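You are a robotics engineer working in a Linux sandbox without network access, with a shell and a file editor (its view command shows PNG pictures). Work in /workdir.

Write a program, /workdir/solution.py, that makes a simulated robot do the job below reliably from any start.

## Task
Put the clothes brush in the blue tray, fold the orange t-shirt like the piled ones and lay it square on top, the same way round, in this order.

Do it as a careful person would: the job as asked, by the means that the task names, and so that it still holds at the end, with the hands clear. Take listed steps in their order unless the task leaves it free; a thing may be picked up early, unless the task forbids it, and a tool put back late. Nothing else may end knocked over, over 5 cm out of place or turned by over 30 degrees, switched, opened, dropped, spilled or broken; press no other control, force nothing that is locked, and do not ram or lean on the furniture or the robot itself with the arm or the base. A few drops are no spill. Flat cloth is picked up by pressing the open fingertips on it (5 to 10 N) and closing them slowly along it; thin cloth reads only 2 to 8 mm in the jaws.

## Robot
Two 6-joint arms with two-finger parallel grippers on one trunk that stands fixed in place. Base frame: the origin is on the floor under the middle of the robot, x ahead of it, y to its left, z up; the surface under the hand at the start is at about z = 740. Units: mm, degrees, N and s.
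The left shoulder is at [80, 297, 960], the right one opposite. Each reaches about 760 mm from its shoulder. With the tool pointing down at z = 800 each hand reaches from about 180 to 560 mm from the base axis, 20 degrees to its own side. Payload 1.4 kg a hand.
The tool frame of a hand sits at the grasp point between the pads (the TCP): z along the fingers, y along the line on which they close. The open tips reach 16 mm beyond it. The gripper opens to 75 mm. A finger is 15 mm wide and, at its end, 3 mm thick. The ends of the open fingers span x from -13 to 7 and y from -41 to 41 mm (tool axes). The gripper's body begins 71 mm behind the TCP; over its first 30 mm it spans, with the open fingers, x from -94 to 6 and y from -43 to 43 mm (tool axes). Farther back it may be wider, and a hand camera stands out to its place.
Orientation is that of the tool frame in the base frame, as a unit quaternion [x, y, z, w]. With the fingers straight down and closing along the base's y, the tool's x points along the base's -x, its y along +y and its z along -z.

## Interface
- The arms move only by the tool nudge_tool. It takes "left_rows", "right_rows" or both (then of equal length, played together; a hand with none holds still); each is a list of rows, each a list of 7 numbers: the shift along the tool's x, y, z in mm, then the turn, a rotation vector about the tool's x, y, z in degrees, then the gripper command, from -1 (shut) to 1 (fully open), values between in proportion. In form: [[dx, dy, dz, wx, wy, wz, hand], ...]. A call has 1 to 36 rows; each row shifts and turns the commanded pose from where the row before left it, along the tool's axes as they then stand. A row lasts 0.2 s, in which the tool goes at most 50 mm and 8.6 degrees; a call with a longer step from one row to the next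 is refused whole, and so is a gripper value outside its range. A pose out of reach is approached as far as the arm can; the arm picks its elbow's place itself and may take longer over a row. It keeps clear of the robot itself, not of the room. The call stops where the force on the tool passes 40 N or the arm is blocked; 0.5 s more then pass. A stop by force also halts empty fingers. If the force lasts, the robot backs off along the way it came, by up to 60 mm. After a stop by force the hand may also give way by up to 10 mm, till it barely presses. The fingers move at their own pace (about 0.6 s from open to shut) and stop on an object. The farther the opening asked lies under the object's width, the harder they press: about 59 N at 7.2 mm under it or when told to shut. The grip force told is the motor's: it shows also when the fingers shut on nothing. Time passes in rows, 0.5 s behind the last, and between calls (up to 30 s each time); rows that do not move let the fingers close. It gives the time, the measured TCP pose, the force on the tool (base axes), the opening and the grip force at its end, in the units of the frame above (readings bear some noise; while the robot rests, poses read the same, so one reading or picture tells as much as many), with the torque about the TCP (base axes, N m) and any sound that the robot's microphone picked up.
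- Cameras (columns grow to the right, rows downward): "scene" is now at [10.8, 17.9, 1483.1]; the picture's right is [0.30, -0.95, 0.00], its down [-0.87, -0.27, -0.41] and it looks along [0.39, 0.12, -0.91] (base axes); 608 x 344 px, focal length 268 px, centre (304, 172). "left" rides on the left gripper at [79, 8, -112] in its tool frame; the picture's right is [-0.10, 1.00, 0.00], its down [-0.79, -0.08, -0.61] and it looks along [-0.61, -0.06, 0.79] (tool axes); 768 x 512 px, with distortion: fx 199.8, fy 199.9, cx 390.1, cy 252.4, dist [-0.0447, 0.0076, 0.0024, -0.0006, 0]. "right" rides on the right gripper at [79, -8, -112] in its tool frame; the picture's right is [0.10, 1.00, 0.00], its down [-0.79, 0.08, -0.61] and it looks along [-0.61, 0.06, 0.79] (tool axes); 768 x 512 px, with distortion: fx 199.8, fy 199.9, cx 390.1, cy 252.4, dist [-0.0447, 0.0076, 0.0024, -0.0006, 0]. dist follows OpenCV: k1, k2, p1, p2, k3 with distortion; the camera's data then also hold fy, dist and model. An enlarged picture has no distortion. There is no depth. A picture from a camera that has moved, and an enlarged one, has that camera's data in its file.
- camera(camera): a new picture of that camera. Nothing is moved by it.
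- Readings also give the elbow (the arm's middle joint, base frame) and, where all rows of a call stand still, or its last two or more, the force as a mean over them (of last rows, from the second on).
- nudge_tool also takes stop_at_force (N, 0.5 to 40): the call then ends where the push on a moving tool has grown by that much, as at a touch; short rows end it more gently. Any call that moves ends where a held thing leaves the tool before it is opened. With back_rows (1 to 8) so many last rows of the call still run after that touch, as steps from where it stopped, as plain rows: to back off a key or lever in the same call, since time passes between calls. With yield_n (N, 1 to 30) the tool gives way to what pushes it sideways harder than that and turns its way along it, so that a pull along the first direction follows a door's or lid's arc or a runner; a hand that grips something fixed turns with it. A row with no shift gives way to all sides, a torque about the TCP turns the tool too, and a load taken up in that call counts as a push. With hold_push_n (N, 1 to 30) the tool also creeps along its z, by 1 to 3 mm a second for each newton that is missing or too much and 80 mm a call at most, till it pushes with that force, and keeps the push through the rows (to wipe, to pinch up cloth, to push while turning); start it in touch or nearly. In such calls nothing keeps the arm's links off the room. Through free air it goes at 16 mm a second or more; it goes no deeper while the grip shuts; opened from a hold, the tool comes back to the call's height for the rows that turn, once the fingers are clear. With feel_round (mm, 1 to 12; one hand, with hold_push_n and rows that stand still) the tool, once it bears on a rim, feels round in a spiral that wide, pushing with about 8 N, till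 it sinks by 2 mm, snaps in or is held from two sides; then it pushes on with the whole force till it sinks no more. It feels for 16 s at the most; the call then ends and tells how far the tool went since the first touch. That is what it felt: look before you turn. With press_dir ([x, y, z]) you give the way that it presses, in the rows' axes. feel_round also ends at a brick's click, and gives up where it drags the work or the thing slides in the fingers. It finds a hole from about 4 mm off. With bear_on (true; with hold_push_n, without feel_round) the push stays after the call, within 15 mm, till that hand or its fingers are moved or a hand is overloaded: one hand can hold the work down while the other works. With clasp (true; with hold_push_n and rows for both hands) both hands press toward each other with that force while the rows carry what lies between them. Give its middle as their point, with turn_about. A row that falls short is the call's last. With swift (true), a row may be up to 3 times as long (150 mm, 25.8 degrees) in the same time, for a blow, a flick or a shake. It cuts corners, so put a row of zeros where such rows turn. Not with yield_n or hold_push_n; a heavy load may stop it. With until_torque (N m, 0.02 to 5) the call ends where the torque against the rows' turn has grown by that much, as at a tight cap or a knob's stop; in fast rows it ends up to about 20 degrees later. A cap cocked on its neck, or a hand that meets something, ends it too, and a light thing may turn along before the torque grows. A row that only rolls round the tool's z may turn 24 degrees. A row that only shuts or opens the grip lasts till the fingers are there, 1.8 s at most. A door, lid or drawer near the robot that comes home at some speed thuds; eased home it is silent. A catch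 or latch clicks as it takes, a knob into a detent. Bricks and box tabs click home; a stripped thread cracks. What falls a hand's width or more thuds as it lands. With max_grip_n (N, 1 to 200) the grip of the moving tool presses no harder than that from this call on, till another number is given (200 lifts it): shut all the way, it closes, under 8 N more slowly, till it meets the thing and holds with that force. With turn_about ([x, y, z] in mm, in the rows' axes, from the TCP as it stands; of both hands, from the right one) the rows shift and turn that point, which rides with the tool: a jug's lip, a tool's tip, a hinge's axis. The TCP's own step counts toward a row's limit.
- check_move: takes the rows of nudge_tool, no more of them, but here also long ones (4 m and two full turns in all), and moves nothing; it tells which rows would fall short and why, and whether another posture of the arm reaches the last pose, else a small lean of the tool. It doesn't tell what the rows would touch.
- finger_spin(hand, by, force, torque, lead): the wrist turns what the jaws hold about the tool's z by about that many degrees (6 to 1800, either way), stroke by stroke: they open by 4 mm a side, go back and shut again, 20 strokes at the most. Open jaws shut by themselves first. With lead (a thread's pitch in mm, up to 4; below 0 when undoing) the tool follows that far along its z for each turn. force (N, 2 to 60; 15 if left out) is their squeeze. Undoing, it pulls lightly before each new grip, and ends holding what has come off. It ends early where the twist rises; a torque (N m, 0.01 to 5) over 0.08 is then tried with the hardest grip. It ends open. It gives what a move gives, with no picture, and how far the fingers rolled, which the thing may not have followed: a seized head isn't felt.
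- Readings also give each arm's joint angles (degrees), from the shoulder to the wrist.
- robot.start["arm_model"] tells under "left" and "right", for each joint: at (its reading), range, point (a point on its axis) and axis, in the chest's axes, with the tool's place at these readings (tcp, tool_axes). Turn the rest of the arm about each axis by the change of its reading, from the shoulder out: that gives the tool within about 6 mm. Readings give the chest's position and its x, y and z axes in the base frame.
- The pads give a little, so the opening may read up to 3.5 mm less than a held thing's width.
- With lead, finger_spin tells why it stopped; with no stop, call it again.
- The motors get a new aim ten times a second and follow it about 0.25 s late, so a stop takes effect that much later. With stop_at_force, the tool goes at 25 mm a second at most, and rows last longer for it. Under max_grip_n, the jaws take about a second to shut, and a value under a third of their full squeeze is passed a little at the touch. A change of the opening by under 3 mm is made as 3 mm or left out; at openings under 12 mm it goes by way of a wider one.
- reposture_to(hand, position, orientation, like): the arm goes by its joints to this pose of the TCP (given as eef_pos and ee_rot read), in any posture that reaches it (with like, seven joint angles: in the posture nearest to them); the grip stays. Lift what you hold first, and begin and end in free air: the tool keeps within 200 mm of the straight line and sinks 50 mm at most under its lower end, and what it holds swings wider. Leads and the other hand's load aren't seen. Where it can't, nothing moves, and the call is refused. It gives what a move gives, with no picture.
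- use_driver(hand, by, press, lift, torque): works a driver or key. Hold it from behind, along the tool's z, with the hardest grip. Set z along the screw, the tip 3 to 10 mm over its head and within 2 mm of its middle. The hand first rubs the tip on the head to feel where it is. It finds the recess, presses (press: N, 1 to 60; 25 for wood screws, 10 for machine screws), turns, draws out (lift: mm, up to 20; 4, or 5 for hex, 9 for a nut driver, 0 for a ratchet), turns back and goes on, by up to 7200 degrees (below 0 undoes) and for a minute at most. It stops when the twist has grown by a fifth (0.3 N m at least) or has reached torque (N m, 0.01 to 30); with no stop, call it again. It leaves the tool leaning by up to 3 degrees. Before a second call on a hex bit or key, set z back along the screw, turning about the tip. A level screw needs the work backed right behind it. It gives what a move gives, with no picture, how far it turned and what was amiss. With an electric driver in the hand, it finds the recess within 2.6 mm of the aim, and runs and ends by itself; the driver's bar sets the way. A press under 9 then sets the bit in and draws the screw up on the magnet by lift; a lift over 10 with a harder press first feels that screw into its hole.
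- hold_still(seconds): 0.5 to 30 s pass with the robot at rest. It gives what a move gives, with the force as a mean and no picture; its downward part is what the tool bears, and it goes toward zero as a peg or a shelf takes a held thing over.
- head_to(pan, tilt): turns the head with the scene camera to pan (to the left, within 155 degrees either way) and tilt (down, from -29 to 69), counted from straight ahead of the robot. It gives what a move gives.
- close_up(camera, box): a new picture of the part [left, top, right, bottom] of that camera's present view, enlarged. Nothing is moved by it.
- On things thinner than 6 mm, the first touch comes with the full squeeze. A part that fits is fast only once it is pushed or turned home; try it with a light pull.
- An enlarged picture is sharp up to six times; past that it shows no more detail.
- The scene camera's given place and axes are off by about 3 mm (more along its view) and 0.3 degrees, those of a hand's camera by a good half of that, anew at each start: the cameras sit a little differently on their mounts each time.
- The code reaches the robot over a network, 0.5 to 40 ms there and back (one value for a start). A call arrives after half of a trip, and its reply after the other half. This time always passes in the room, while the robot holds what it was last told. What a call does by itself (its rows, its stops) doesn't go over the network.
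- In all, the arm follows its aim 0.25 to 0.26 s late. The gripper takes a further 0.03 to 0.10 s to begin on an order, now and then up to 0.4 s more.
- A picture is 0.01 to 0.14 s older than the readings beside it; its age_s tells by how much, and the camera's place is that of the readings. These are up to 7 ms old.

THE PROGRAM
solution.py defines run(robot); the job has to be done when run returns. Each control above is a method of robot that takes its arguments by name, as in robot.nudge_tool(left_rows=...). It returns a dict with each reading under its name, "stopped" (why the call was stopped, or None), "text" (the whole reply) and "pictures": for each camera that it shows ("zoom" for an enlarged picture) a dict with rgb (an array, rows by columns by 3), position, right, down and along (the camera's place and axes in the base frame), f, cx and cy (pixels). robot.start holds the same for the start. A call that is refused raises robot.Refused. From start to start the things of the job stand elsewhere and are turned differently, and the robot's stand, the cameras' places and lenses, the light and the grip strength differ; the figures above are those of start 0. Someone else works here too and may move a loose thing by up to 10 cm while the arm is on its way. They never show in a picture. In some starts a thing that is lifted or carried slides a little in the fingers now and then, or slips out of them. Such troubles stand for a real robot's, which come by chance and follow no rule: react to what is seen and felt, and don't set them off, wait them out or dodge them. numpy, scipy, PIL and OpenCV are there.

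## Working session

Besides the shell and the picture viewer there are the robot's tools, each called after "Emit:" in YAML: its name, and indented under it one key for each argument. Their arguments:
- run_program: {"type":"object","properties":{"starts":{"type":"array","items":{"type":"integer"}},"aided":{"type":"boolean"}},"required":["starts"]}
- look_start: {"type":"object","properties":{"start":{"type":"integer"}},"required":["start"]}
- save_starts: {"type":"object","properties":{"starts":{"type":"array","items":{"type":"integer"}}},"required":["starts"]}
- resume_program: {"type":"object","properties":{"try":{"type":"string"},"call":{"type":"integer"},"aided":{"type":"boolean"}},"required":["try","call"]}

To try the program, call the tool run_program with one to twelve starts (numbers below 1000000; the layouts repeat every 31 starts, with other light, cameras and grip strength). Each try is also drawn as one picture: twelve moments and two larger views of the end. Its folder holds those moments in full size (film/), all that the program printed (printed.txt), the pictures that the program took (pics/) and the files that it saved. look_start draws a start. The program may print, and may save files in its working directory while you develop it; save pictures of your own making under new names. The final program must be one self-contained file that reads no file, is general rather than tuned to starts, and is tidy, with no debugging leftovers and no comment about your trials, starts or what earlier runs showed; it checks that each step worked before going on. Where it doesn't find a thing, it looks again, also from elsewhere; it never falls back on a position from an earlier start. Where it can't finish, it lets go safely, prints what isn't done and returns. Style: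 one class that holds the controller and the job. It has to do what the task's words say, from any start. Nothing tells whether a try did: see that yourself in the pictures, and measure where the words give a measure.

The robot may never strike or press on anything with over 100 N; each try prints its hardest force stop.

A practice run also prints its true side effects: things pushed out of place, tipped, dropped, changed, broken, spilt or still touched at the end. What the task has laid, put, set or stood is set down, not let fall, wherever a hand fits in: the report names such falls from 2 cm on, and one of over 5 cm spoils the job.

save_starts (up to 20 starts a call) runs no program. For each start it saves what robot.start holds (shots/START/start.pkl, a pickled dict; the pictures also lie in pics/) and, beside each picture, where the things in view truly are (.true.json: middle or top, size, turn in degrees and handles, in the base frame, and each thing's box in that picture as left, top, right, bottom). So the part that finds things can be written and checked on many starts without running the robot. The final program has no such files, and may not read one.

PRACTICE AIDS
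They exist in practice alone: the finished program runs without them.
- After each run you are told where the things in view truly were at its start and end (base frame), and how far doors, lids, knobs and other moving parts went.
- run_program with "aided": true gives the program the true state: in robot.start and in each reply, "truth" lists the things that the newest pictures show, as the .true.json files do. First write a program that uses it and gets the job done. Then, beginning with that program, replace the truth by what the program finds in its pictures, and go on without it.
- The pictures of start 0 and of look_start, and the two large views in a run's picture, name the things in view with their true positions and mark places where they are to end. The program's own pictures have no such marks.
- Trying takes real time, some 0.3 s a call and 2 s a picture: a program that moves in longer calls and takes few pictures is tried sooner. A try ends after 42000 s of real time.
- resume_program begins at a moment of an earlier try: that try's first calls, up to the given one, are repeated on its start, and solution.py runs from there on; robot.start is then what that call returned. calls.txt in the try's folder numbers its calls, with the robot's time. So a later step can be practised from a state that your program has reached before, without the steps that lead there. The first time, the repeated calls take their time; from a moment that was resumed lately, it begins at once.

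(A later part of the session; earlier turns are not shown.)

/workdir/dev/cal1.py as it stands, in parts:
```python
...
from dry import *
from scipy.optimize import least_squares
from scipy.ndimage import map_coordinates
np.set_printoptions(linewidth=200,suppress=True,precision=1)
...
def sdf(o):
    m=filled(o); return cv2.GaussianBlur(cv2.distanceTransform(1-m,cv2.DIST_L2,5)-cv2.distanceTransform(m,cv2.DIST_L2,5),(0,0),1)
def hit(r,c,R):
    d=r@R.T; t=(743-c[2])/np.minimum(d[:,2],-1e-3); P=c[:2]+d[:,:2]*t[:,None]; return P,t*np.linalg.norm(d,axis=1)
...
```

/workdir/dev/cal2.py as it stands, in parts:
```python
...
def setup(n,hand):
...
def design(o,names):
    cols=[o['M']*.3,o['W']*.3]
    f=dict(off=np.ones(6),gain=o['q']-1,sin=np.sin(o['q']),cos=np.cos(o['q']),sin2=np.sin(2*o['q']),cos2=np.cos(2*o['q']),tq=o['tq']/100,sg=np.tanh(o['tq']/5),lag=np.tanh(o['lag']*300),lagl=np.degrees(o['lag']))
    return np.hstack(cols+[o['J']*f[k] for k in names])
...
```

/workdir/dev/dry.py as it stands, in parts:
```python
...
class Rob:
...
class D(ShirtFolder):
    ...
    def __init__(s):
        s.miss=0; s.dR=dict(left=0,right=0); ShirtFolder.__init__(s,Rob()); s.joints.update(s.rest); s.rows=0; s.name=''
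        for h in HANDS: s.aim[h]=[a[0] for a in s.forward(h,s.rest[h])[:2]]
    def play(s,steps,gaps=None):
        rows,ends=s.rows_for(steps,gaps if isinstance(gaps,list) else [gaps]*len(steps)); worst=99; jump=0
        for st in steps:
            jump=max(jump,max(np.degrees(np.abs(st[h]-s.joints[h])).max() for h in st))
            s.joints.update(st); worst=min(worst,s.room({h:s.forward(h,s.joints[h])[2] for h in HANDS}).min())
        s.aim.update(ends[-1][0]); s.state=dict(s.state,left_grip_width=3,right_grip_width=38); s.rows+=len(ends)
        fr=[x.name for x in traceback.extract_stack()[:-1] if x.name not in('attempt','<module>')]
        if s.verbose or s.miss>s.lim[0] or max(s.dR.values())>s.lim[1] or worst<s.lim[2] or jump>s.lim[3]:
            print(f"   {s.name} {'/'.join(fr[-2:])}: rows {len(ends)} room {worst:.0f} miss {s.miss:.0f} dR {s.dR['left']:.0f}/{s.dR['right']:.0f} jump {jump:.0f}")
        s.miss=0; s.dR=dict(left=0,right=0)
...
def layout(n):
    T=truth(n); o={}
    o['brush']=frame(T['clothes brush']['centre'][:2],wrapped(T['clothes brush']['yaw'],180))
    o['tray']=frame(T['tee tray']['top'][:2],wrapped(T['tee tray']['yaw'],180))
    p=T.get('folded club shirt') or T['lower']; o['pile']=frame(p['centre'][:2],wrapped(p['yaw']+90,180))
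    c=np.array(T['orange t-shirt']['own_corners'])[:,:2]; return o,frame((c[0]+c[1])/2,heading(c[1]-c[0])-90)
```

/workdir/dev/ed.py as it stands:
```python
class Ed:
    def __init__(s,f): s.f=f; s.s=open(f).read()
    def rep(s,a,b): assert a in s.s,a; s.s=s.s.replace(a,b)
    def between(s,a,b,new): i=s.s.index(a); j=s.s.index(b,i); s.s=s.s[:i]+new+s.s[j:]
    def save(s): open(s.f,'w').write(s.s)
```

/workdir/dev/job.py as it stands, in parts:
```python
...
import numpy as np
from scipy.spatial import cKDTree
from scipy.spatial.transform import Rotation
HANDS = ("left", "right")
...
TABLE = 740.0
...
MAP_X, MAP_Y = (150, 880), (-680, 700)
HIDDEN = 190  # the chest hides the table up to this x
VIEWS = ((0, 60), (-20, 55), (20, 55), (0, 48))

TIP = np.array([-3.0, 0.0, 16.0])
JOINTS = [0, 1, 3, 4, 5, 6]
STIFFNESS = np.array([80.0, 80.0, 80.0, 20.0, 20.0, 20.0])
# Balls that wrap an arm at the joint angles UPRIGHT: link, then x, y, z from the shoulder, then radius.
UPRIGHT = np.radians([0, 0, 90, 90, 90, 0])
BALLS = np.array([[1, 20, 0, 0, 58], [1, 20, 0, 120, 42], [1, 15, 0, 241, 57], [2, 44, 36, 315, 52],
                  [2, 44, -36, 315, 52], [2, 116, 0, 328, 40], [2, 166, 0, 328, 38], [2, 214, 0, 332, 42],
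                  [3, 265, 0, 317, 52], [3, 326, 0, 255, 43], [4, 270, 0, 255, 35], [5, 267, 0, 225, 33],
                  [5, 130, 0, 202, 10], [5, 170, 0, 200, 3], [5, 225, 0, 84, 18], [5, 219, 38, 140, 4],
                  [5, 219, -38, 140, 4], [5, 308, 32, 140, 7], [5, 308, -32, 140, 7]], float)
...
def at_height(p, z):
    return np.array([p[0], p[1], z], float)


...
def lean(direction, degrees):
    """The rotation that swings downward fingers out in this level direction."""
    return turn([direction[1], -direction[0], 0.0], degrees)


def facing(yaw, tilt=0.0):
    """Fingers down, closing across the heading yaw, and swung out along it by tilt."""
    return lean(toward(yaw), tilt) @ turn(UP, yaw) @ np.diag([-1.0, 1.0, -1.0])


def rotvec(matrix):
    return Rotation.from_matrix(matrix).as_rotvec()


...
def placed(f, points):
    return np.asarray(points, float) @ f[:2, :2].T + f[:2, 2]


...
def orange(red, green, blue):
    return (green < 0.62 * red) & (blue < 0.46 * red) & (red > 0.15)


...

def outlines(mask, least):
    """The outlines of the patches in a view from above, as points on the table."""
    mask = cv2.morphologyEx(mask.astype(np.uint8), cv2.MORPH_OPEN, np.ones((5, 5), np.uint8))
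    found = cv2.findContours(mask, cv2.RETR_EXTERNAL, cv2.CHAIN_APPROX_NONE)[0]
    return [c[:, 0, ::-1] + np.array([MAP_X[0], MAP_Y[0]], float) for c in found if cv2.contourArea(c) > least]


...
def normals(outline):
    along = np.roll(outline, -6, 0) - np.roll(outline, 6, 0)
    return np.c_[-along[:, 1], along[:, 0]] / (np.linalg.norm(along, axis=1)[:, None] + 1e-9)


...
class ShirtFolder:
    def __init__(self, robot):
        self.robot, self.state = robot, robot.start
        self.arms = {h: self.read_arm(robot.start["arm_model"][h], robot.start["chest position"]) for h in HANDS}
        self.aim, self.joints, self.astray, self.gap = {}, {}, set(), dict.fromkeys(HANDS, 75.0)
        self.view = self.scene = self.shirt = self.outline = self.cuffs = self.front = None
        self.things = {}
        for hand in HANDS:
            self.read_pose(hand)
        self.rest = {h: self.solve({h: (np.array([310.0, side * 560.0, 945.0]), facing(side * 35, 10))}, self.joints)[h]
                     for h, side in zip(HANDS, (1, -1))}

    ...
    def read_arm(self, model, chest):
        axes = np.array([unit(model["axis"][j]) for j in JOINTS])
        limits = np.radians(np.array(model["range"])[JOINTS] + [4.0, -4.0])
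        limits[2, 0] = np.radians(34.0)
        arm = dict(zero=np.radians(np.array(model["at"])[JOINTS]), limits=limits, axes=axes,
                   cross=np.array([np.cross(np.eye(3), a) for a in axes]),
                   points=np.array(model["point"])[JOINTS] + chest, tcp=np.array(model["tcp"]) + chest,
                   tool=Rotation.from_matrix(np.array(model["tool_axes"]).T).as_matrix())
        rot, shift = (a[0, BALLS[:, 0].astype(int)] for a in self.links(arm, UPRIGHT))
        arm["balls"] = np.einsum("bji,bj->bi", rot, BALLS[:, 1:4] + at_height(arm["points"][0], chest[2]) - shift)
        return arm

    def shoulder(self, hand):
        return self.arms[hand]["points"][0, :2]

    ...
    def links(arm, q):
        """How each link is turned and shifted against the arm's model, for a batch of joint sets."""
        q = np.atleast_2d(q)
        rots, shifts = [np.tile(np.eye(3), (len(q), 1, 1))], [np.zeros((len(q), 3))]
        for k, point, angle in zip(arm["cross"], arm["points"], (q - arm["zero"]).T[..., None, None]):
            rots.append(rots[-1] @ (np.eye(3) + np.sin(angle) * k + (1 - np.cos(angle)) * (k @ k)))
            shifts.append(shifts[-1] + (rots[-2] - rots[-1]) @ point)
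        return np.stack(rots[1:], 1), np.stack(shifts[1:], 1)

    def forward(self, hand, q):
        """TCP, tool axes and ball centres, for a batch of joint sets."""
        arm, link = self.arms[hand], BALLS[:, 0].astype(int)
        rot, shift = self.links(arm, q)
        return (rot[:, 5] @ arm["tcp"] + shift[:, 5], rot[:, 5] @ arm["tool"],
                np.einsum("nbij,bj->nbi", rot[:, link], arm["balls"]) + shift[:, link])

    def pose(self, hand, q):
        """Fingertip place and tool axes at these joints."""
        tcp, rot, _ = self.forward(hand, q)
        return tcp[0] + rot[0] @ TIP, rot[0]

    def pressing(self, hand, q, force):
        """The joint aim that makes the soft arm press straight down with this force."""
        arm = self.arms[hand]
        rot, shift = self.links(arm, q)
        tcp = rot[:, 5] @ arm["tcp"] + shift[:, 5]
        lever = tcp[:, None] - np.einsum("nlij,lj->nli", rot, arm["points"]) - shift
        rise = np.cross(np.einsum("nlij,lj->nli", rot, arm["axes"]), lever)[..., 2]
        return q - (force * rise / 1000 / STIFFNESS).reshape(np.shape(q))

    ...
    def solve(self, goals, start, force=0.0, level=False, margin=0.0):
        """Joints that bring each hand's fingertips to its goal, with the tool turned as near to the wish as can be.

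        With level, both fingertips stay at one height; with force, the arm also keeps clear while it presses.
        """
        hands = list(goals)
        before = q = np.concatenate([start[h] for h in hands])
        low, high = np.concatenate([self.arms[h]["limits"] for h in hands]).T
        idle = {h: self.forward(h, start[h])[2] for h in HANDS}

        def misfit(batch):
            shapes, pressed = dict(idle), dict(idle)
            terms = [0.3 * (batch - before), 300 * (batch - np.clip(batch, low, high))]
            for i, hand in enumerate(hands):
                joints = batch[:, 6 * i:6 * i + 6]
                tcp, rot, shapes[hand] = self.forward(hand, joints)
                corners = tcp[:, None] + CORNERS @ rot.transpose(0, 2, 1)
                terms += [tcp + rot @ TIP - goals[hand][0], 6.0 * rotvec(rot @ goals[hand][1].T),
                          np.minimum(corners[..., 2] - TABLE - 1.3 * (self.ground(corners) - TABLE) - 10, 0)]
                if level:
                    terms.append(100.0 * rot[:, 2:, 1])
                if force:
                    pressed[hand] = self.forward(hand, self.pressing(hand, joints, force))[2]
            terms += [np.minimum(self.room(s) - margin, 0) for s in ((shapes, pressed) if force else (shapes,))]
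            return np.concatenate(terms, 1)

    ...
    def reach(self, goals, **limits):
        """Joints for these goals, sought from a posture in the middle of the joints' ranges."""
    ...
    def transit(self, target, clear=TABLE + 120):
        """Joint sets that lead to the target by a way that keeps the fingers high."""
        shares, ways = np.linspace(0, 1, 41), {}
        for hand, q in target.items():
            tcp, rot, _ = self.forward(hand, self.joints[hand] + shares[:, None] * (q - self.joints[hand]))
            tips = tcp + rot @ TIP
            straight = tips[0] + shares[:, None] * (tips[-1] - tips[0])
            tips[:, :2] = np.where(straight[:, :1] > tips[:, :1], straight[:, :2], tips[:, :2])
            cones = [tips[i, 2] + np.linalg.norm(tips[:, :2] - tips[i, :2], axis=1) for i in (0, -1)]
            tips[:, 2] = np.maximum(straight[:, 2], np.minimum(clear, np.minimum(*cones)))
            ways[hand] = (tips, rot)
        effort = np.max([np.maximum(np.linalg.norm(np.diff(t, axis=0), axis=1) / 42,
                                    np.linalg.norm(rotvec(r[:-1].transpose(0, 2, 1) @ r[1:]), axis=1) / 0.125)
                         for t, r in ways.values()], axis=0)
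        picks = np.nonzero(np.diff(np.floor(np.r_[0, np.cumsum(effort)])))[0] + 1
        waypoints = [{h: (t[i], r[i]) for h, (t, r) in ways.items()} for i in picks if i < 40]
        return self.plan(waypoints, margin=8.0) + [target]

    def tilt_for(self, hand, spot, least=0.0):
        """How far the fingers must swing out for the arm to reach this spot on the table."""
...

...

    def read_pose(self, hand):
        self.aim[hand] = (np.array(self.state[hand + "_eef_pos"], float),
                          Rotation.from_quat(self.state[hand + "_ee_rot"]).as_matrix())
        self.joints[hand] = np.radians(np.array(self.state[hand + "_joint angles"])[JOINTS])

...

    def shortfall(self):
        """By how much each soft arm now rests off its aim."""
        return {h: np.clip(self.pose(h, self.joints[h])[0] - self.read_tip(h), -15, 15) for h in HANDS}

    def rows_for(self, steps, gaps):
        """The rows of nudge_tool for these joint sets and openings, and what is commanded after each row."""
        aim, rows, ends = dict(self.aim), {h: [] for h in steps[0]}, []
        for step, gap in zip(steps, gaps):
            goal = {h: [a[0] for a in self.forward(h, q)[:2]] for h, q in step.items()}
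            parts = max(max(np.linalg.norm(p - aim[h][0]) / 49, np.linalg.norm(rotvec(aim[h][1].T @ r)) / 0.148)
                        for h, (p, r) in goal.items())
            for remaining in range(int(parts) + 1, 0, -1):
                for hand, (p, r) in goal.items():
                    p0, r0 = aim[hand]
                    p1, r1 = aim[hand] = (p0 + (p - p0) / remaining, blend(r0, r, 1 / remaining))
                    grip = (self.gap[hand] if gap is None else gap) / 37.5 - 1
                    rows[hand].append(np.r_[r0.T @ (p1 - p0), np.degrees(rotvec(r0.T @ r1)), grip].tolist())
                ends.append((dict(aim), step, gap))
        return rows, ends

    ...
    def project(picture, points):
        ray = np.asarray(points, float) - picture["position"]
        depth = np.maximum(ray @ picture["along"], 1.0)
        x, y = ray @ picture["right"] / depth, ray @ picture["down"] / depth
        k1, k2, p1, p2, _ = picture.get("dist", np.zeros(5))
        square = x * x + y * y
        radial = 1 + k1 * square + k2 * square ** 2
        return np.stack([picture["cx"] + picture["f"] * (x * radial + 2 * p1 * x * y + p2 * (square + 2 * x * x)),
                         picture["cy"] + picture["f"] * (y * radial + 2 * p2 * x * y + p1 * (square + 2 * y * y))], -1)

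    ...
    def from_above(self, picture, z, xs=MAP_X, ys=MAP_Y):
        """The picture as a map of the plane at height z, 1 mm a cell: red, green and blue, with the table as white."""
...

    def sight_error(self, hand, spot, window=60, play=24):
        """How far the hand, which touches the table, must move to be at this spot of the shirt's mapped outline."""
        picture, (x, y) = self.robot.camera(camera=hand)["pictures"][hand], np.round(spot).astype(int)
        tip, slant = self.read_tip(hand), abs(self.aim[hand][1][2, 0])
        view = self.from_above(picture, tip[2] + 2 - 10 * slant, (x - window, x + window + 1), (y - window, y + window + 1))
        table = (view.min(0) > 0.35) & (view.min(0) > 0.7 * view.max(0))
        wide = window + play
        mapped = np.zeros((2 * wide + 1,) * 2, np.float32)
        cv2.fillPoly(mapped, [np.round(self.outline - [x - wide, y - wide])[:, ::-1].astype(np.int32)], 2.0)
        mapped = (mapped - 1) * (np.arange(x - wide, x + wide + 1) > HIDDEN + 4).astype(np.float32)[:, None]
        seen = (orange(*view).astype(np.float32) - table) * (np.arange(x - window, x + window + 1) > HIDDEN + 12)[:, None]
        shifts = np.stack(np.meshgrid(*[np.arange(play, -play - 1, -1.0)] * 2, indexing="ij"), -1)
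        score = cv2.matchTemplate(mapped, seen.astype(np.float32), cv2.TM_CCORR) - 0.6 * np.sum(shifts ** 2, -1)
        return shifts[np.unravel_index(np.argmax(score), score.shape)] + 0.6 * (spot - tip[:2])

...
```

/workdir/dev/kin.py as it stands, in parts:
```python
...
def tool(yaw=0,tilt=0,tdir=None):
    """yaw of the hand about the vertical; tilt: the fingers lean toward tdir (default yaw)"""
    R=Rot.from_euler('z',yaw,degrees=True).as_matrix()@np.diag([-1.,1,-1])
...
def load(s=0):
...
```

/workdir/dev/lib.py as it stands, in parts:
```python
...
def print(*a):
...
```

```bash
cd /workdir/dev; cat > cal3.py <<'EOF'
from cal2 import *
for n,hand in ((639,'left'),):
    O=setup(n,hand); O.sort(key=lambda o:o['q'][0])
    np.set_printoptions(precision=0)
    for o in O: print(np.degrees(o['q']).round().astype(int),o['tip'].round().astype(int),'tip',(o['T']@o['x']).round().astype(int),'rot',(o['x'][3:]*.2865).round(1).tolist(),'dq',np.linalg.solve(o['J'],o['x']).round(1).tolist())
EOF
python cal3.py
```

```text
[-29  40  80  66  47  66] [480 358 913] tip [-15  -6   2] rot [-4.1, 6.9, 6.1] dq [-0.7, -2.8, 5.5, 0.4, -0.8, 7.3]
[-20  40  77  73  76 -95] [432 427 846] tip [-27   1  18] rot [-0.0, 1.9, 5.1] dq [-1.4, -5.4, 5.2, 1.0, -0.0, 3.9]
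[-16  22  70  81  56 -88] [ 458  349 1009] tip [-9 -7  6] rot [-3.6, 8.2, 0.2] dq [0.1, 7.3, -12.4, 13.7, -1.1, 0.5]
[-16  17  95  60  84 -15] [389 385 916] tip [-10   1  -3] rot [-4.1, 5.0, 5.4] dq [-2.2, 3.7, -3.8, 5.8, -2.1, 3.5]
[-10  20  82  73  83   5] [405 334 958] tip [-15   3  -1] rot [-2.0, 4.6, 4.5] dq [-1.7, 1.3, -0.9, 4.2, -1.0, 2.9]
[ -9  12 107  66  98  21] [310 350 899] tip [-46   3   5] rot [-0.3, 0.2, 4.3] dq [-2.7, -9.3, 10.3, -0.5, -0.4, 1.5]
[ -7  34 100  40  50  62] [461 201 859] tip [ 11   2 -12] rot [-0.8, 10.6, 3.7] dq [-0.0, 7.5, -9.8, 9.9, 0.8, 4.7]
[ -5  11 110  53  79  89] [405 253 903] tip [-19   1   0] rot [0.2, 5.6, 4.3] dq [0.2, -0.7, -0.0, 5.4, 1.2, 4.5]
[  2   8 112  69  74  49] [288 213 915] tip [-69   3   5] rot [0.5, 0.9, 6.1] dq [-1.0, -16.1, 17.5, -1.9, -0.4, 5.3]
[ 2 23 92 67 84 25] [385 249 902] tip [-13   8  -5] rot [0.5, 5.6, 5.3] dq [-1.7, 2.1, -0.9, 4.0, 0.1, 3.7]
[  4   6 114  50 104  -6] [358 324 899] tip [-22   8   3] rot [-0.8, 2.9, 5.7] dq [-2.1, -1.1, 0.2, 4.6, -0.4, 3.8]
[  7  37  86  73 103  -2] [371 302 857] tip [4 8 5] rot [1.8, 4.6, 4.6] dq [-1.7, 5.9, -8.7, 8.2, 0.4, 3.1]
[ 11  30  78  64  84 102] [486 158 924] tip [-18   7   5] rot [2.0, 4.5, 6.4] dq [0.5, -1.6, 0.3, 5.4, 2.0, 6.7]
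[ 11  23  97  57  92 -14] [391 249 875] tip [ 4  9 -9] rot [1.1, 5.7, 4.7] dq [-2.0, 7.0, -7.2, 6.1, 0.0, 2.7]
[22 28 91 77 65 28] [296 105 914] tip [-3 45  1] rot [0.0, 4.0, 1.9] dq [-7.3, -0.6, 3.0, 3.9, 0.1, -6.1]
[ 23   9 112  61  90 -44] [315 224 892] tip [-4 11 -6] rot [3.5, 4.9, 4.7] dq [-1.4, 5.0, -3.4, 4.3, 1.2, 3.3]
[ 24  39  76  63 123 -81] [512 245 915] tip [-6  7  0] rot [2.3, 2.1, 3.0] dq [-0.2, 2.9, -4.1, 6.0, 1.3, 3.3]
[ 24  16 127   6 120 -88] [472 256 873] tip [-14   6  -1] rot [-0.0, 2.6, 2.6] dq [0.2, -1.0, -0.6, 5.7, 0.5, 3.4]
[ 28  -8 154   5 116 -80] [356 274 859] tip [-7  7 -6] rot [1.0, 4.4, 4.2] dq [-0.4, 2.8, -3.9, 7.4, 0.9, 4.4]
[ 31  16 108  62  95  79] [303 126 872] tip [-35  15   8] rot [5.4, 0.5, 4.7] dq [3.1, -5.6, 5.4, 4.0, 3.7, 8.2]
[31 16 98 67 90 58] [309 107 913] tip [-29  14   2] rot [5.7, 0.6, 5.2] dq [2.5, -4.6, 5.3, 2.6, 4.4, 7.8]
[ 33  58  38  71 121 104] [563  46 892] tip [-14  12   8] rot [3.6, 1.0, 5.8] dq [1.1, 3.1, -8.2, 11.6, 4.0, 7.2]
[34 20 92 71 93 59] [316 100 913] tip [-12  40  10] rot [0.4, 3.6, 5.6] dq [-5.6, -4.5, 4.5, 3.2, -1.7, -0.1]
[37  4 93 76 95 22] [287 130 995] tip [-5 18 -6] rot [4.3, 3.5, 5.4] dq [-1.6, 2.2, -0.7, 4.3, 1.8, 3.6]
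[ 40 -10 140  50 126 -61] [284 290 906] tip [-15  14   0] rot [3.8, 0.0, 3.9] dq [1.2, 1.4, 0.9, 3.8, 2.9, 6.3]
[ 63  38  66  84 130  47] [318  10 943] tip [-9 12 26] rot [4.4, -0.3, 1.9] dq [0.9, 1.9, -7.2, 11.7, 1.9, 4.0]
```

```bash
cd /workdir/dev; cat > cal4.py <<'EOF'
from cal1 import *
from cal2 import design
def setup(n,hand):
    C=pickle.load(open(f'tmp/cal{n}.pkl','rb')); Rob.start=C['start']; c=D(); arm=c.arms[hand]; out=[]
    for d in C['data']:
        if d['hand']!=hand: continue
        q=d['q']; rot,shift=c.links(arm,q); p=d['pic']; cam=np.array(p['position'])
        ax=np.einsum('lij,lj->li',rot[0],arm['axes']); pt=np.einsum('lij,lj->li',rot[0],arm['points'])+shift[0]
        J=np.vstack([np.cross(ax,cam-pt).T,200*ax.T])*np.pi/180
        R=Rotation.from_quat(d['rot']).as_matrix(); tip=np.array(d['pos'])+R@TIP
        M=np.block([[R,0*R],[0*R,R]]); W=np.eye(6); W[:3,3:]=np.cross(np.eye(3),cam-[400,0,740]).T/200
        com=np.array(d['pos'])+R@[-15,0,-110]; tq=np.cross(ax,com-pt)[:,2]
        T=np.eye(6)[:3].copy(); T[:,3:]=np.cross(np.eye(3),tip-cam).T/200
        out.append(dict(q=q,J=J,M=M,W=W,tq=tq,T=T,tip=tip,lag=d['aim']-q,R=R,cam=cam,R0=np.array([p['right'],p['down'],p['along']]).T,rays=d['rays'][::2]))
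    return out,sdf(C['outline']),c
def res(o,S,x,r):
    c=o['cam']+x[:3]; P,L=hit(r,c,Rotation.from_rotvec(x[3:6]/200).as_matrix()@o['R0'])
    return map_coordinates(S,(P-[MAP_X[0],MAP_Y[0]]).T,order=1,mode='nearest')/L*(c[2]-743)/L*200+.5,P
def fit(O,S,names,p0=None,lims=(30,20,12,8,5,4,3,3,3),prior=.3):
    Ds=[design(o,names) for o in O]; p=np.zeros(Ds[0].shape[1])
    if p0 is not None: p[:len(p0)]=p0
    for lim in lims:
        H=prior*np.eye(len(p)); g=prior*p; E=[]
        for o,Dm in zip(O,Ds):
            x=Dm@p; e,P=res(o,S,x,o['rays']); k=(np.abs(e)<lim)&(P[:,0]>205); r=o['rays'][k]; e=e[k]; E.append(e)
            if k.sum()<5: continue
            G=np.array([res(o,S,x+.2*v,r)[0]-res(o,S,x-.2*v,r)[0] for v in np.eye(6)]).T/.4@Dm; w=1/(1+(e/(lim/3))**2)/20
            H+=G.T@(G*w[:,None]); g+=G.T@(e*w)
        p=p-np.linalg.solve(H,g)
    E=np.concatenate(E); return p,len(E),E.std()
if __name__=='__main__':
  for n in (639,622,641):
    for hand in HANDS:
        O,S,c=setup(n,hand); p0,N,sd=fit(O,S,['off']); print(n,hand,'off',p0[12:].round(1),'mount',(p0[:6]*.3).round(1),'world',(p0[6:12]*.3).round(1),N,round(sd,2)); s=''
        for names in (['gain'],['tq'],['sg'],['lag'],['lagl'],['sin','cos'],['sg','tq'],['sg','tq','gain'],['sg','tq','lag']):
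            p,N,sd=fit(O,S,['off']+names,p0,(6,4,3,3,3)); s+=f" {'+'.join(names)}:{N}/{sd:.2f}"
        print('   ',s)
EOF
python cal4.py
```

```text
639 left off [-0.6 -0.5  0.   6.2  0.5  4.7] mount [-2.1  1.2  1.  -1.5 -1.8 -1. ] world [ 1.2  0.5 -0.4 -0.8 -0.8 -2.6] 4609 1.35
     gain:5754/1.31 tq:4441/1.34 sg:4421/1.33 lag:4567/1.37 lagl:4617/1.34 sin+cos:5747/1.31 sg+tq:4477/1.30 sg+tq+gain:5912/1.30 sg+tq+lag:4665/1.35
639 right off [-0.9  0.3 -0.1 -0.7 -0.4  4.2] mount [ 0.4  0.2 -0.3 -0.6 -1.2 -0. ] world [-0.1 -0.8  0.1  0.3 -1.4  1.2] 4385 1.09
     gain:4437/0.94 tq:4436/0.98 sg:4408/1.08 lag:4436/0.96 lagl:4430/0.98 sin+cos:4477/0.90 sg+tq:4426/0.98 sg+tq+gain:4443/0.90 sg+tq+lag:4463/0.87
622 left off [ 0.2 -0.7  0.2 -1.6  2.5 -0.4] mount [ 0.5 -0.3 -1.3  0.4 -1.1  0.2] world [-1.9  0.9  0.4 -0.8  0.1  1.3] 6499 1.16
     gain:6638/0.92 tq:6627/1.00 sg:6468/1.12 lag:6488/1.09 lagl:6493/1.08 sin+cos:6661/0.85 sg+tq:6633/1.01 sg+tq+gain:6653/0.83 sg+tq+lag:6626/0.97
622 right off [-0.5 -0.1  0.   1.2 -1.3 -2.1] mount [ 0.2 -0.3 -0.2 -0.  -0.9  0.1] world [ 0.6  0.3  0.3 -0.4 -0.6  0.4] 5686 0.89
     gain:5736/0.80 tq:5735/0.81 sg:5738/0.84 lag:5710/0.82 lagl:5703/0.81 sin+cos:5742/0.75 sg+tq:5741/0.81 sg+tq+gain:5742/0.75 sg+tq+lag:5740/0.72
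641 left off [ 1.2  0.8 -1.1  2.3  3.7  1.1] mount [-1.4 -0.2  1.5 -0.3 -1.2  0. ] world [ 2.6 -1.5  0.1 -0.6 -1.4 -1.3] 8773 1.05
     gain:8990/0.88 tq:8835/1.00 sg:8766/1.03 lag:8899/1.01 lagl:8838/1.04 sin+cos:8973/0.82 sg+tq:8841/0.98 sg+tq+gain:8992/0.82 sg+tq+lag:8860/0.94
641 right off [-0.2  0.8 -0.2  0.  -0.2 -1.9] mount [-1.6 -0.5  0.6  0.4 -1.6  0.3] world [ 0.5  0.4 -0.  -0.  -0.2  0.1] 5769 0.9
     gain:5766/0.81 tq:5769/0.87 sg:5768/0.86 lag:5757/0.85 lagl:5733/0.82 sin+cos:5768/0.77 sg+tq:5769/0.84 sg+tq+gain:5768/0.73 sg+tq+lag:5766/0.80
```

```bash
cd /workdir/dev; cat > cal5.py <<'EOF'
from cal4 import *
def feat(c,hand,q):
    arm=c.arms[hand]; rot,shift=c.links(arm,q); tip,R=c.pose(hand,q); cam=tip+R@[82,0,-128]
    ax=np.einsum('lij,lj->li',rot[0],arm['axes']); pt=np.einsum('lij,lj->li',rot[0],arm['points'])+shift[0]
    J=np.vstack([np.cross(ax,cam-pt).T,200*ax.T])*np.pi/180
    W=np.eye(6); W[:3,3:]=np.cross(np.eye(3),cam-[400,0,740]).T/200
    T=np.eye(6)[:3].copy(); T[:,3:]=np.cross(np.eye(3),tip-cam).T/200
    return dict(q=q,J=J,M=np.zeros((6,6)),W=W,tq=np.cross(ax,tip+R@[-12,0,-126]-pt)[:,2],T=T,lag=0*q)
if __name__=='__main__':
  for n in (639,622,641):
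    O,S,c=setup(n,'left'); F=layout(n)[1]; qs=[]
    for uv,yaw in (((24,170),0),((378,262),35),((24,-170),0),((378,-262),-35)):
        P=placed(F,uv); qs.append(c.reach({'left':(at_height(P,741),facing(3+yaw,c.tilt_for('left',P,-14)))},level=True,force=7)['left'])
    p0=fit(O,S,['off'])[0]
    for names in ([],['gain'],['sin','cos'],['sin','cos','sin2','cos2'],['sg','tq','gain']):
        p,N,sd=fit(O,S,['off']+names,p0,(20,15,12,8,6,4,3,3,3)); print(n,names,N,round(sd,2),[(-feat(c,'left',q)['T']@design(feat(c,'left',q),['off']+names)@p).round().astype(int).tolist() for q in qs],p[12:].reshape(-1,6).round(1).tolist() if len(names)<2 else '')
EOF
python cal5.py
```

```text
639 [] 4612 1.35 [[18, 8, -9], [16, 8, 1], [13, -19, -8], [18, -13, 5]] [[-0.5, -0.8, 0.3, 6.0, 0.5, 4.7]]
639 ['gain'] 5998 1.28 [[-4, 5, -4], [1, 22, 6], [-11, -15, 1], [1, -26, 11]] [[-4.3, 2.7, -3.8, 6.6, 0.3, 5.0], [-4.1, -3.0, -1.0, -0.5, 0.3, -0.0]]
639 ['sin', 'cos'] 5943 1.29 [[-1, 6, -3], [2, 21, 7], [-10, -16, 1], [1, -26, 12]] 
639 ['sin', 'cos', 'sin2', 'cos2'] 6145 1.27 [[-4, 5, -5], [4, 23, 13], [-10, -17, 1], [5, -29, 22]] 
639 ['sg', 'tq', 'gain'] 6085 1.25 [[-6, 5, -4], [-1, 20, 8], [-13, -15, 1], [0, -25, 14]] 
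622 [] 6501 1.16 [[-6, -6, 2], [-4, -9, -5], [-8, 3, 0], [-8, -1, -13]] [[0.2, -0.7, 0.2, -1.6, 2.5, -0.4]]
622 ['gain'] 6634 0.92 [[1, -7, 0], [1, -11, -3], [6, 1, 3], [4, 4, -1]] [[1.7, -1.5, 2.0, -2.0, 2.4, -0.1], [1.8, 1.7, 0.2, -0.2, 0.0, -0.0]]
622 ['sin', 'cos'] 6655 0.85 [[2, -7, 0], [2, -11, -2], [5, 1, 3], [4, 4, -2]] 
622 ['sin', 'cos', 'sin2', 'cos2'] 6673 0.83 [[2, -7, 0], [2, -11, -3], [5, 1, 2], [4, 4, -2]] 
622 ['sg', 'tq', 'gain'] 6649 0.83 [[3, -7, 2], [0, -12, -2], [5, 2, 5], [4, 5, 1]] 
641 [] 8775 1.05 [[0, -5, -1], [0, 5, 3], [0, -6, 4], [5, 2, 6]] [[1.2, 0.8, -1.1, 2.3, 3.7, 1.1]]
641 ['gain'] 8992 0.88 [[0, -4, 1], [1, 10, 5], [-3, -6, 6], [3, -3, 5]] [[0.3, 1.2, -1.5, 2.0, 3.6, 0.7], [-1.4, -0.5, -0.2, -0.1, 0.4, -0.1]]
641 ['sin', 'cos'] 8975 0.82 [[0, -4, 1], [2, 10, 5], [-3, -6, 6], [3, -2, 5]] 
641 ['sin', 'cos', 'sin2', 'cos2'] 8968 0.8 [[0, -3, 1], [1, 10, 5], [-3, -6, 6], [3, -2, 4]] 
641 ['sg', 'tq', 'gain'] 8997 0.82 [[-3, -4, -1], [1, 8, 7], [-5, -5, 5], [3, -1, 9]] 
```

```bash
cd /workdir/dev; cat > cal6.py <<'EOF'
import cal4,cal5
from cal5 import *
cfg=dict(W=[.3]*6,M=[.3]*6)
def design(o,names):
    f=dict(off=np.ones(6),gain=o['q']-1,sin=np.sin(o['q']),cos=np.cos(o['q']),tq=o['tq']/100,sg=np.tanh(o['tq']/5),lag=np.tanh(o['lag']*300))
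    return np.hstack([o['M']*cfg['M'],o['W']*cfg['W']]+[o['J']*f[k] for k in names])
cal4.design=design
if __name__=='__main__':
 for n,hand in ((639,'left'),(622,'left'),(641,'left'),(639,'right')):
    O,S,c=setup(n,hand); F=layout(n)[1]; qs=[]
    for uv,yaw in (((24,170),0),((378,262),35),((24,-170),0),((378,-262),-35)):
        P=placed(F,uv); qs.append(c.reach({'left':(at_height(P,741),facing(3+yaw,c.tilt_for('left',P,-14)))},level=True,force=7)['left'])
    for W,names in (([10,10,10,.3,.3,.3],[]),([10,10,10,.3,.3,.3],['gain']),([10,10,10,.3,.3,.3],['tq']),([10,10,10,.3,.3,.3],['tq','sg','lag'])):
        cfg['W']=W; p,N,sd=fit(O,S,['off']+names,None,(30,20,20,15,12,8,6,4,3,3,3))
        print(n,hand,names,N,round(sd,2),'W',(p[6:9]*10).round().tolist(),[(-feat(c,'left',q)['T']@design(feat(c,'left',q),['off']+names)@p).round().astype(int).tolist() for q in qs],p[12:].reshape(-1,6).round(1).tolist())
EOF
python cal6.py | sed 's/, /,/g'
```

```text
639 left [] 6782 0.92 W [36.0,3.0,-6.0] [[-3,14,-6],[-7,14,11],[-10,-25,-1],[-5,-15,19]] [[0.4,-0.8,1.7,6.2,0.6,5.2]]
639 left ['gain'] 6999 0.83 W [33.0,4.0,-4.0] [[-5,13,-7],[-3,18,12],[-10,-25,-2],[0,-19,22]] [[-0.2,-0.6,2.3,5.8,0.5,5.1],[-0.7,-0.5,-1.0,-0.7,0.0,-0.1]]
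639 left ['tq'] 6978 0.77 W [37.0,3.0,-6.0] [[-6,14,-9],[-4,16,15],[-12,-24,-3],[-3,-18,29]] [[0.3,-2.8,2.0,5.8,0.6,5.1],[0.0,-0.5,-0.2,-0.0,-0.2,-2.3]]
639 left ['tq','sg','lag'] 6998 0.77 W [37.0,2.0,-7.0] [[-3,15,-8],[-3,16,16],[-10,-25,-2],[-3,-17,28]] [[0.3,-1.5,1.3,6.1,0.6,5.2],[0.0,-0.5,0.1,-0.1,-0.0,-0.7],[0.0,1.5,-1.3,-0.1,-0.0,-0.3],[-0.1,-0.1,-0.1,-0.0,-0.1,0.1]]
622 left [] 6626 0.79 W [-14.0,4.0,9.0] [[3,-9,-1],[3,-9,-6],[6,1,1],[6,0,-13]] [[0.5,0.4,0.1,-2.9,2.4,-0.0]]
622 left ['gain'] 6627 0.77 W [-12.0,4.0,2.0] [[2,-9,1],[2,-10,-4],[7,2,3],[7,1,-8]] [[0.8,0.1,-0.7,-1.8,2.3,-0.0],[0.4,0.9,0.4,-0.0,0.2,-0.0]]
622 left ['tq'] 6631 0.76 W [-13.0,4.0,8.0] [[3,-9,-1],[3,-9,-6],[5,1,2],[6,-1,-11]] [[0.5,-0.3,0.6,-2.7,2.4,-0.1],[0.0,-0.1,0.2,-0.5,-0.1,-1.2]]
622 left ['tq','sg','lag'] 6622 0.68 W [-14.0,4.0,5.0] [[-1,-8,1],[3,-9,-5],[5,2,2],[8,-1,-9]] [[0.5,-0.3,-0.1,-2.3,2.4,-0.1],[0.0,-0.2,0.0,-0.7,0.1,0.3],[0.0,0.3,0.1,0.1,-0.1,-0.1],[-0.2,-0.0,0.1,-0.0,-0.0,-0.1]]
641 left [] 8932 0.9 W [9.0,-5.0,2.0] [[1,-1,-1],[1,7,5],[-4,-5,4],[0,2,7]] [[1.2,0.6,-0.2,2.0,3.9,0.7]]
641 left ['gain'] 8998 0.81 W [7.0,-5.0,-4.0] [[2,-1,1],[2,8,8],[-4,-6,6],[0,-1,12]] [[0.7,0.2,-0.1,2.0,3.7,0.5],[-0.5,0.6,0.0,0.0,0.3,-0.1]]
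641 left ['tq'] 8959 0.75 W [10.0,-5.0,-1.0] [[-1,-1,-3],[2,8,8],[-4,-6,3],[1,1,14]] [[1.2,-1.7,0.4,1.4,3.9,0.7],[0.0,-0.3,-0.3,0.1,0.1,-2.2]]
641 left ['tq','sg','lag'] 8962 0.71 W [9.0,-5.0,-2.0] [[-1,-1,-2],[2,8,8],[-4,-6,3],[1,1,14]] [[1.2,-0.8,0.1,1.7,3.9,0.7],[0.0,-0.3,-0.2,-0.0,0.2,0.7],[0.0,0.8,-0.1,0.1,-0.0,-0.4],[-0.1,-0.0,-0.0,-0.0,0.0,-0.0]]
639 right [] 4449 1.05 W [4.0,-9.0,3.0] [[-8,13,2],[-10,12,1],[-6,16,2],[-4,15,0]] [[0.0,0.7,-0.0,-1.3,-0.4,4.6]]
639 right ['gain'] 4493 0.91 W [4.0,-6.0,-8.0] [[-8,10,8],[-9,14,4],[-5,11,6],[-1,10,4]] [[-0.3,-0.7,0.7,-0.7,-0.4,4.6],[-0.6,0.7,-0.2,-0.4,0.1,0.0]]
639 right ['tq'] 4472 0.93 W [6.0,-4.0,-5.0] [[-4,10,4],[-8,7,2],[-4,7,3],[-4,7,2]] [[-0.1,-2.9,2.2,-1.0,-0.4,4.5],[0.0,-0.4,0.4,-0.3,-0.3,-0.1]]
639 right ['tq','sg','lag'] 4497 0.85 W [1.0,-6.0,-5.0] [[-4,8,6],[-5,6,4],[-4,11,4],[-2,8,4]] [[-0.3,-1.0,0.5,-0.8,-0.4,4.4],[0.0,-0.4,0.4,-0.9,-0.6,-0.3],[0.0,1.0,-0.5,0.1,0.1,-0.1],[-0.4,0.0,0.1,0.0,-0.0,0.2]]
```

```bash
cd /workdir/dev; cat > cal7.py <<'EOF'
from cal6 import *
cfg['W']=[10,10,10,.3,.3,.3]
for n in (639,622,641):
  for hand in HANDS:
    O,S,c=setup(n,hand); p,N,sd=fit(O,S,['off'],None,(30,20,20,15,12,8,6,4,3,3,3)); f=feat(c,hand,c.arms[hand]['zero'])
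    d=np.array([c.pose(hand,o['q'])[0]-o['tip'] for o in O]); a=[np.degrees(np.linalg.norm(rotvec(c.pose(hand,o['q'])[1].T@o['R']))) for o in O]
    print(n,hand,'shoulder',c.arms[hand]['points'][0].round(1),'model-read',d.mean(0),d.std(0),np.round(np.max(a),2),'err at start',(f['T']@design(f,['off'])@p),'W',p[6:9]*10,'off',p[12:])
EOF
python cal7.py
```

```text
639 left shoulder [ 60.1 299.9 919.2] model-read [ 0.1 -0.1  0.1] [0.2 0.2 0.2] 0.2 err at start [ 0.3  8.  -4.3] W [36.1  3.4 -5.9] off [ 0.4 -0.8  1.7  6.2  0.6  5.2]
639 right shoulder [  60.1 -300.1  919.2] model-read [ 0.  -0.1  0.1] [0.2 0.3 0.3] 0.18 err at start [ 6.7 -1.3 -1.7] W [ 4.3 -9.1  3. ] off [ 0.   0.7 -0.  -1.3 -0.4  4.6]
622 left shoulder [ 60.  299.9 919.3] model-read [ 0.  -0.1  0.1] [0.3 0.2 0.3] 0.19 err at start [-1.9 -0.9  3.4] W [-13.7   4.2   9. ] off [ 0.5  0.4  0.1 -2.9  2.4 -0. ]
622 right shoulder [  60.  -300.1  919.3] model-read [-0.1 -0.   0.3] [0.2 0.2 0.2] 0.19 err at start [1.5 4.2 0.1] W [4.4 0.5 4.3] off [-0.2  0.2  0.4  0.8 -1.1 -2. ]
641 left shoulder [ 60.  300.1 919.1] model-read [-0.1  0.1 -0. ] [0.2 0.2 0.2] 0.17 err at start [ 2.5  5.  -2.4] W [ 8.5 -5.   1.7] off [ 1.2  0.6 -0.2  2.   3.9  0.7]
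641 right shoulder [  60.  -299.9  919.1] model-read [0.  0.1 0. ] [0.2 0.3 0.3] 0.18 err at start [ 1.7 -0.1 -3.9] W [ 3.5  1.4 -1.7] off [-0.   0.5 -0.   0.3 -0.2 -1.8]
```

```bash
cd /workdir/dev; cp job.py job_v7.py; cat > e3.py <<'EOF'
from ed import Ed
e=Ed('job.py')
e.rep("from scipy.spatial import cKDTree","from scipy.optimize import least_squares\nfrom scipy.spatial import cKDTree")
e.rep('''VIEWS = ((0, 60), (-20, 55), (20, 55), (0, 48))
''','''VIEWS = ((0, 60), (-20, 55), (20, 55), (0, 48))
# From over these places each hand looks at the flat shirt, to learn how far it is from where it is read.
LOOKOUTS = {"left": ((300, 400), (540, 380), (540, 40), (380, -200), (290, 60)),
            "right": ((300, -400), (500, -330), (500, -60), (380, 90), (290, -100))}
''')
e.rep('''# Balls that wrap''','''# How wrong an arm's model may be: the joints' zeros, their gains (degrees a radian) and the TCP at the start.
DOUBTS = np.array([1.0, 1.0, 1.0, 3.0, 3.0, 3.0] + [0.3, 0.6, 0.4, 0.3, 0.2, 0.2] + [4.0] * 3)
# Balls that wrap''')
e.rep('''def outlines(mask, least):''','''def whitish(*colours):
    return (np.min(colours, 0) > 0.35) & (np.min(colours, 0) > 0.7 * np.max(colours, 0))


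def outlines(mask, least):''')
e.rep('''        self.arms = {h: self.read_arm(robot.start["arm_model"][h], robot.start["chest position"]) for h in HANDS}
''','''        self.models = {h: self.read_arm(robot.start["arm_model"][h], robot.start["chest position"]) for h in HANDS}
        self.arms = dict(self.models)  # the models are the arms as they are read; these become the true ones
''')
e.rep('''        arm = dict(zero=np.radians(np.array(model["at"])[JOINTS]), limits=limits, axes=axes,
''','''        arm = dict(zero=np.radians(np.array(model["at"])[JOINTS]), offset=0.0, gain=1.0, limits=limits, axes=axes,
''')
e.rep('''    def shoulder(self, hand):''','''    def amended(self, hand, errors):
        """The arm whose model has these errors, listed as in DOUBTS."""
        model = self.models[hand]
        arm = dict(model, offset=np.radians(errors[:6]), gain=1 + np.radians(errors[6:12]))
        shift = model["tcp"] + errors[12:] - self.tool(arm, model["zero"])[0][0]
        return dict(arm, points=model["points"] + shift, tcp=model["tcp"] + shift)

    def shoulder(self, hand):''')
e.rep('''        q = np.atleast_2d(q)
        rots, shifts = [np.tile(np.eye(3), (len(q), 1, 1))], [np.zeros((len(q), 3))]
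        for k, point, angle in zip(arm["cross"], arm["points"], (q - arm["zero"]).T[..., None, None]):''','''        angles = (np.atleast_2d(q) - arm["zero"]) * arm["gain"] + arm["offset"]
        rots, shifts = [np.tile(np.eye(3), (len(angles), 1, 1))], [np.zeros((len(angles), 3))]
        for k, point, angle in zip(arm["cross"], arm["points"], angles.T[..., None, None]):''')
e.between('    def forward(self, hand, q):','    def pressing(','''    def tool(self, arm, q):
        """TCP and tool axes, for a batch of joint sets."""
        rot, shift = self.links(arm, q)
        return rot[:, 5] @ arm["tcp"] + shift[:, 5], rot[:, 5] @ arm["tool"]

    def balls(self, hand, q):
        """The centres of the balls that wrap the arm, for a batch of joint sets."""
        rot, shift = (a[:, BALLS[:, 0].astype(int)] for a in self.links(self.models[hand], q))
        return np.einsum("nbij,bj->nbi", rot, self.models[hand]["balls"]) + shift

    def pose(self, hand, q):
        """Fingertip place and tool axes at these joints."""
        (tcp,), (rot,) = self.tool(self.arms[hand], q)
        return tcp + rot @ TIP, rot

    def misreading(self, hand, arm, q):
        """The rotation and shift that take the hand from where it is read at these joints to where this arm has it."""
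        (tcp,), (rot,) = self.tool(arm, q)
        (read_tcp,), (read_rot,) = self.tool(self.models[hand], q)
        return rot @ read_rot.T, tcp - rot @ read_rot.T @ read_tcp

''')
e.rep("idle = {h: self.forward(h, start[h])[2] for h in HANDS}","idle = {h: self.balls(h, start[h]) for h in HANDS}")
e.rep("                tcp, rot, shapes[hand] = self.forward(hand, joints)\n","                (tcp, rot), shapes[hand] = self.tool(self.arms[hand], joints), self.balls(hand, joints)\n")
e.rep("pressed[hand] = self.forward(hand, self.pressing(hand, joints, force))[2]","pressed[hand] = self.balls(hand, self.pressing(hand, joints, force))")
e.rep("            tcp, rot, _ = self.forward(hand, self.joints[hand] + shares[:, None] * (q - self.joints[hand]))","            tcp, rot = self.tool(self.arms[hand], self.joints[hand] + shares[:, None] * (q - self.joints[hand]))")
e.between('    def read_pose(self, hand):','    def shortfall(self):','''    def read_joints(self, hand):
        return np.radians(np.array(self.state[hand + "_joint angles"])[JOINTS])

    def read_pose(self, hand):
        self.aim[hand] = (np.array(self.state[hand + "_eef_pos"], float),
                          Rotation.from_quat(self.state[hand + "_ee_rot"]).as_matrix())
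        self.joints[hand] = self.read_joints(hand)

    def read_tip(self, hand):
        return self.pose(hand, self.read_joints(hand))[0]

''')
e.rep("goal = {h: [a[0] for a in self.forward(h, q)[:2]] for h, q in step.items()}","goal = {h: [a[0] for a in self.tool(self.models[h], q)] for h, q in step.items()}")
e.rep("        square = x * x + y * y\n","        square = np.minimum(x * x + y * y, 9.0)\n")
e.between('    def sight_error(self','        wide = window + play','''    def hand_picture(self, hand):
        """A picture of this hand's camera, with the camera's place as the true arm has it."""
        picture = self.robot.camera(camera=hand)["pictures"][hand]
        rot, shift = self.misreading(hand, self.arms[hand], self.read_joints(hand))
        return {**picture, "position": rot @ picture["position"] + shift,
                **{axis: rot @ picture[axis] for axis in ("right", "down", "along")}}

    def sighting(self, hand):
        """The hand's joints, its camera's place, and the rays from there to the edge of the flat shirt."""
        picture = self.robot.camera(camera=hand)["pictures"][hand]
        view = self.from_above(picture, TABLE + 3)
        bare = cv2.dilate(whitish(*view).astype(np.uint8), np.ones((13, 13), np.uint8)) > 0
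        points = np.vstack(outlines(orange(*view), 300) + [np.zeros((0, 2))])[::5]
        points = points[bare[tuple((points - [MAP_X[0], MAP_Y[0]]).astype(int).T)]]
        rays = np.c_[points, np.full(len(points), TABLE + 3)] - picture["position"]
        return self.read_joints(hand), np.array(picture["position"]), rays[np.linalg.norm(rays, axis=1) < 700]

    def fit_arm(self, hand, sightings):
        """The arm that best lays these sightings on the shirt's mapped outline, and the share of them that fit."""
        tree, across = cKDTree(self.outline), normals(self.outline)

        def angles(errors):
            """By how many degrees each ray misses the outline."""
            arm, misses = self.amended(hand, errors), []
            for q, camera, rays in sightings:
                rot, shift = self.misreading(hand, arm, q)
                eye, turned = rot @ camera + shift, rays @ rot.T
                drop = eye[2] - TABLE - 3
                points = eye[:2] + turned[:, :2] * drop / np.maximum(-turned[:, 2:], 1.0)
                distance, nearest = tree.query(points)
                miss = np.sum((points - self.outline[nearest]) * across[nearest], 1)
                miss = np.where((distance < 70) & (self.outline[nearest, 0] > HIDDEN + 15), miss, 70.0)
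                misses.append(np.degrees(miss * drop / np.sum(rays ** 2, 1)))
            return np.concatenate(misses)

        def misfit(errors, scale):
            miss = angles(errors) / scale
            return np.r_[errors / DOUBTS, 0.5 * miss / np.hypot(1, miss)]

        errors = np.zeros(len(DOUBTS))
        for scale in (4.0, 2.0, 1.0, 0.5):
            errors = least_squares(misfit, errors, args=(scale,), x_scale=DOUBTS, max_nfev=12).x
        return self.amended(hand, errors), np.mean(np.abs(angles(errors)) < 0.6)

    def sight_error(self, hand, spot, window=60, play=24):
        """How far the hand, which touches the table, must move to be at this spot of the shirt's mapped outline."""
        picture, (x, y) = self.hand_picture(hand), np.round(spot).astype(int)
        tip, slant = self.read_tip(hand), abs(self.aim[hand][1][2, 0])
        view = self.from_above(picture, tip[2] + 2 - 10 * slant, (x - window, x + window + 1), (y - window, y + window + 1))
''')
e.rep("(orange(*view).astype(np.float32) - table)","(orange(*view).astype(np.float32) - whitish(*view))")
e.rep("+ 0.6 * (spot - tip[:2])","+ 0.6 * self.shortfall()[hand][:2]")
e.save()
e=Ed('dry.py')
e.rep("s.forward(h,s.rest[h])[:2]","s.tool(s.models[h],s.rest[h])"); e.rep("s.forward(h,s.joints[h])[2]","s.balls(h,s.joints[h])"); e.save()
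EOF
python e3.py; grep -n "forward(" job.py harness.py; cat > cal8.py <<'EOF'
import cal4,cal6,time,job
from cal6 import *
cfg['W']=[10,10,10,.3,.3,.3]
rng=np.random.default_rng(0)
class R2:
    def camera(s,camera): return {'pictures':{camera:s.pic}}
for n in (639,622,641):
  C=pickle.load(open(f'/workdir/runs/046_start{n}/cal.pkl','rb'))
  for hand in HANDS:
    Rob.start=C['start']; c=D(); c.outline=C['outline']; c.robot=R2(); S=[]
    for d in C['data']:
        if d['hand']==hand:
            c.robot.pic=d['pic']; c.state={hand+'_joint angles':np.insert(np.degrees(d['q']),2,0)}; S.append(c.sighting(hand))
    F=layout(n)[1]; P=layout(n)[0]['pile']
    G=[(placed(F,(24,170)),741,facing(0)),(placed(F,(378,262)),741,facing(35,20)),(placed(F,(378,-50)),760,lean([0,1],45)@facing(-25,20)),(placed(F,(378,-262)),741,facing(-35,25))] if hand=='left' else [((270,0),741,facing(90,25)),((570,0),765,facing(90,25))]
    G+=[((480,60+(hand=='left')*70-70*(hand!='left')),745,facing(-90,37 if hand=='left' else -25)),(placed(P,[140,65 if hand=='left' else -65]),1030,facing(-90,37 if hand=='left' else -25)),(placed(P,[-77,65 if hand=='left' else -65]),803,facing(-90,37 if hand=='left' else -25))]
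    Q=np.array([c.reach({hand:(at_height(p,z),r)})[hand] for p,z,r in G])
    tips=lambda a:(lambda t,r:t+r@TIP)(*c.tool(a,Q))
    full,share=c.fit_arm(hand,S); base=tips(full); print(n,hand,round(share,2),'off',np.degrees(full['offset']),'gain',np.degrees(full['gain']-1),'err',(base-tips(c.models[hand])).round().astype(int).tolist())
    E=[]; sh=[]; t=time.time()
    for k in range(8):
        a,s=c.fit_arm(hand,[S[i] for i in rng.choice(len(S),5,replace=False)]); E.append(tips(a)-base); sh.append(s)
    print('    5 views: rms',np.sqrt(np.mean(np.square(E),(0,1))),'max',np.abs(E).max((1,2)),'share',np.round(np.array(sh)*100).astype(int),f'{(time.time()-t)/8:.1f}s')
EOF
python cal8.py | sed 's/, /,/g'
```

```text
639 left 0.08 off [ 0. -0.  0.  0.  0.  0.] gain [-0. -0. -0. -0. -0. -0.] err [[0,0,0],[0,0,0],[0,0,0],[0,0,0],[0,0,0],[0,0,0],[0,0,0]]
    5 views: rms [ 9.2 18.6 17.7] max [38.9  0.  37.  33.3 37.3 33.2 29.  34.4] share [70  8 68 69 64 72 78 67] 0.8s
639 right 0.16 off [ 0.  0. -0. -0. -0.  0.] gain [-0.  0.  0.  0. -0.  0.] err [[0,0,0],[0,0,0],[0,0,0],[0,0,0],[0,0,0]]
    5 views: rms [6.3 5.5 2. ] max [15.4  9.  11.4  8.7  9.  13.1 10.1  6.4] share [40 29 46 46 43 39 50 57] 0.9s
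622 left 0.73 off [ 0.6 -0.5 -0.7 -1.8  2.4 -0. ] gain [ 0.1  0.6  0.2 -0.3 -0.1 -0.1] err [[0,7,2],[-2,8,8],[-7,-1,10],[-7,0,9],[-2,5,4],[-13,2,15],[-11,-4,10]]
    5 views: rms [2.8 1.5 4.1] max [ 3.   6.4  6.8  7.2  9.9 10.7  2.2  7.8] share [66 75 62 78 73 69 76 75] 0.7s
622 right 0.25 off [-0.  0. -0.  0. -0. -0.] gain [ 0. -0.  0.  0.  0.  0.] err [[0,0,0],[0,0,0],[0,0,0],[0,0,0],[0,0,0]]
    5 views: rms [1.9 2.3 2.2] max [0.  0.  6.6 5.9 0.  0.  7.1 0. ] share [26 32 53 69 20 18 45 29] 0.6s
641 left 0.17 off [ 0. -0.  0. -0. -0.  0.] gain [ 0.  0.  0. -0.  0.  0.] err [[0,0,0],[0,0,0],[0,0,0],[0,0,0],[0,0,0],[0,0,0],[0,0,0]]
    5 views: rms [3.4 4.6 9.8] max [16.2 18.8 12.  10.3 15.8 20.7 11.4 15.3] share [100  95  97  92  96  93  93  97] 0.7s
641 right 0.57 off [ 0.6  0.1 -0.5  1.2  0.1 -1.3] gain [-0.1  0.7  0.1 -0.3 -0.2  0.2] err [[5,-1,-3],[3,3,-8],[2,3,-6],[8,6,-3],[7,4,0]]
    5 views: rms [4.7 2.8 2.5] max [6.9 7.9 5.8 6.4 6.5 7.8 7.2 6.1] share [55 61 72 55 45 47 55 62] 0.9s
```

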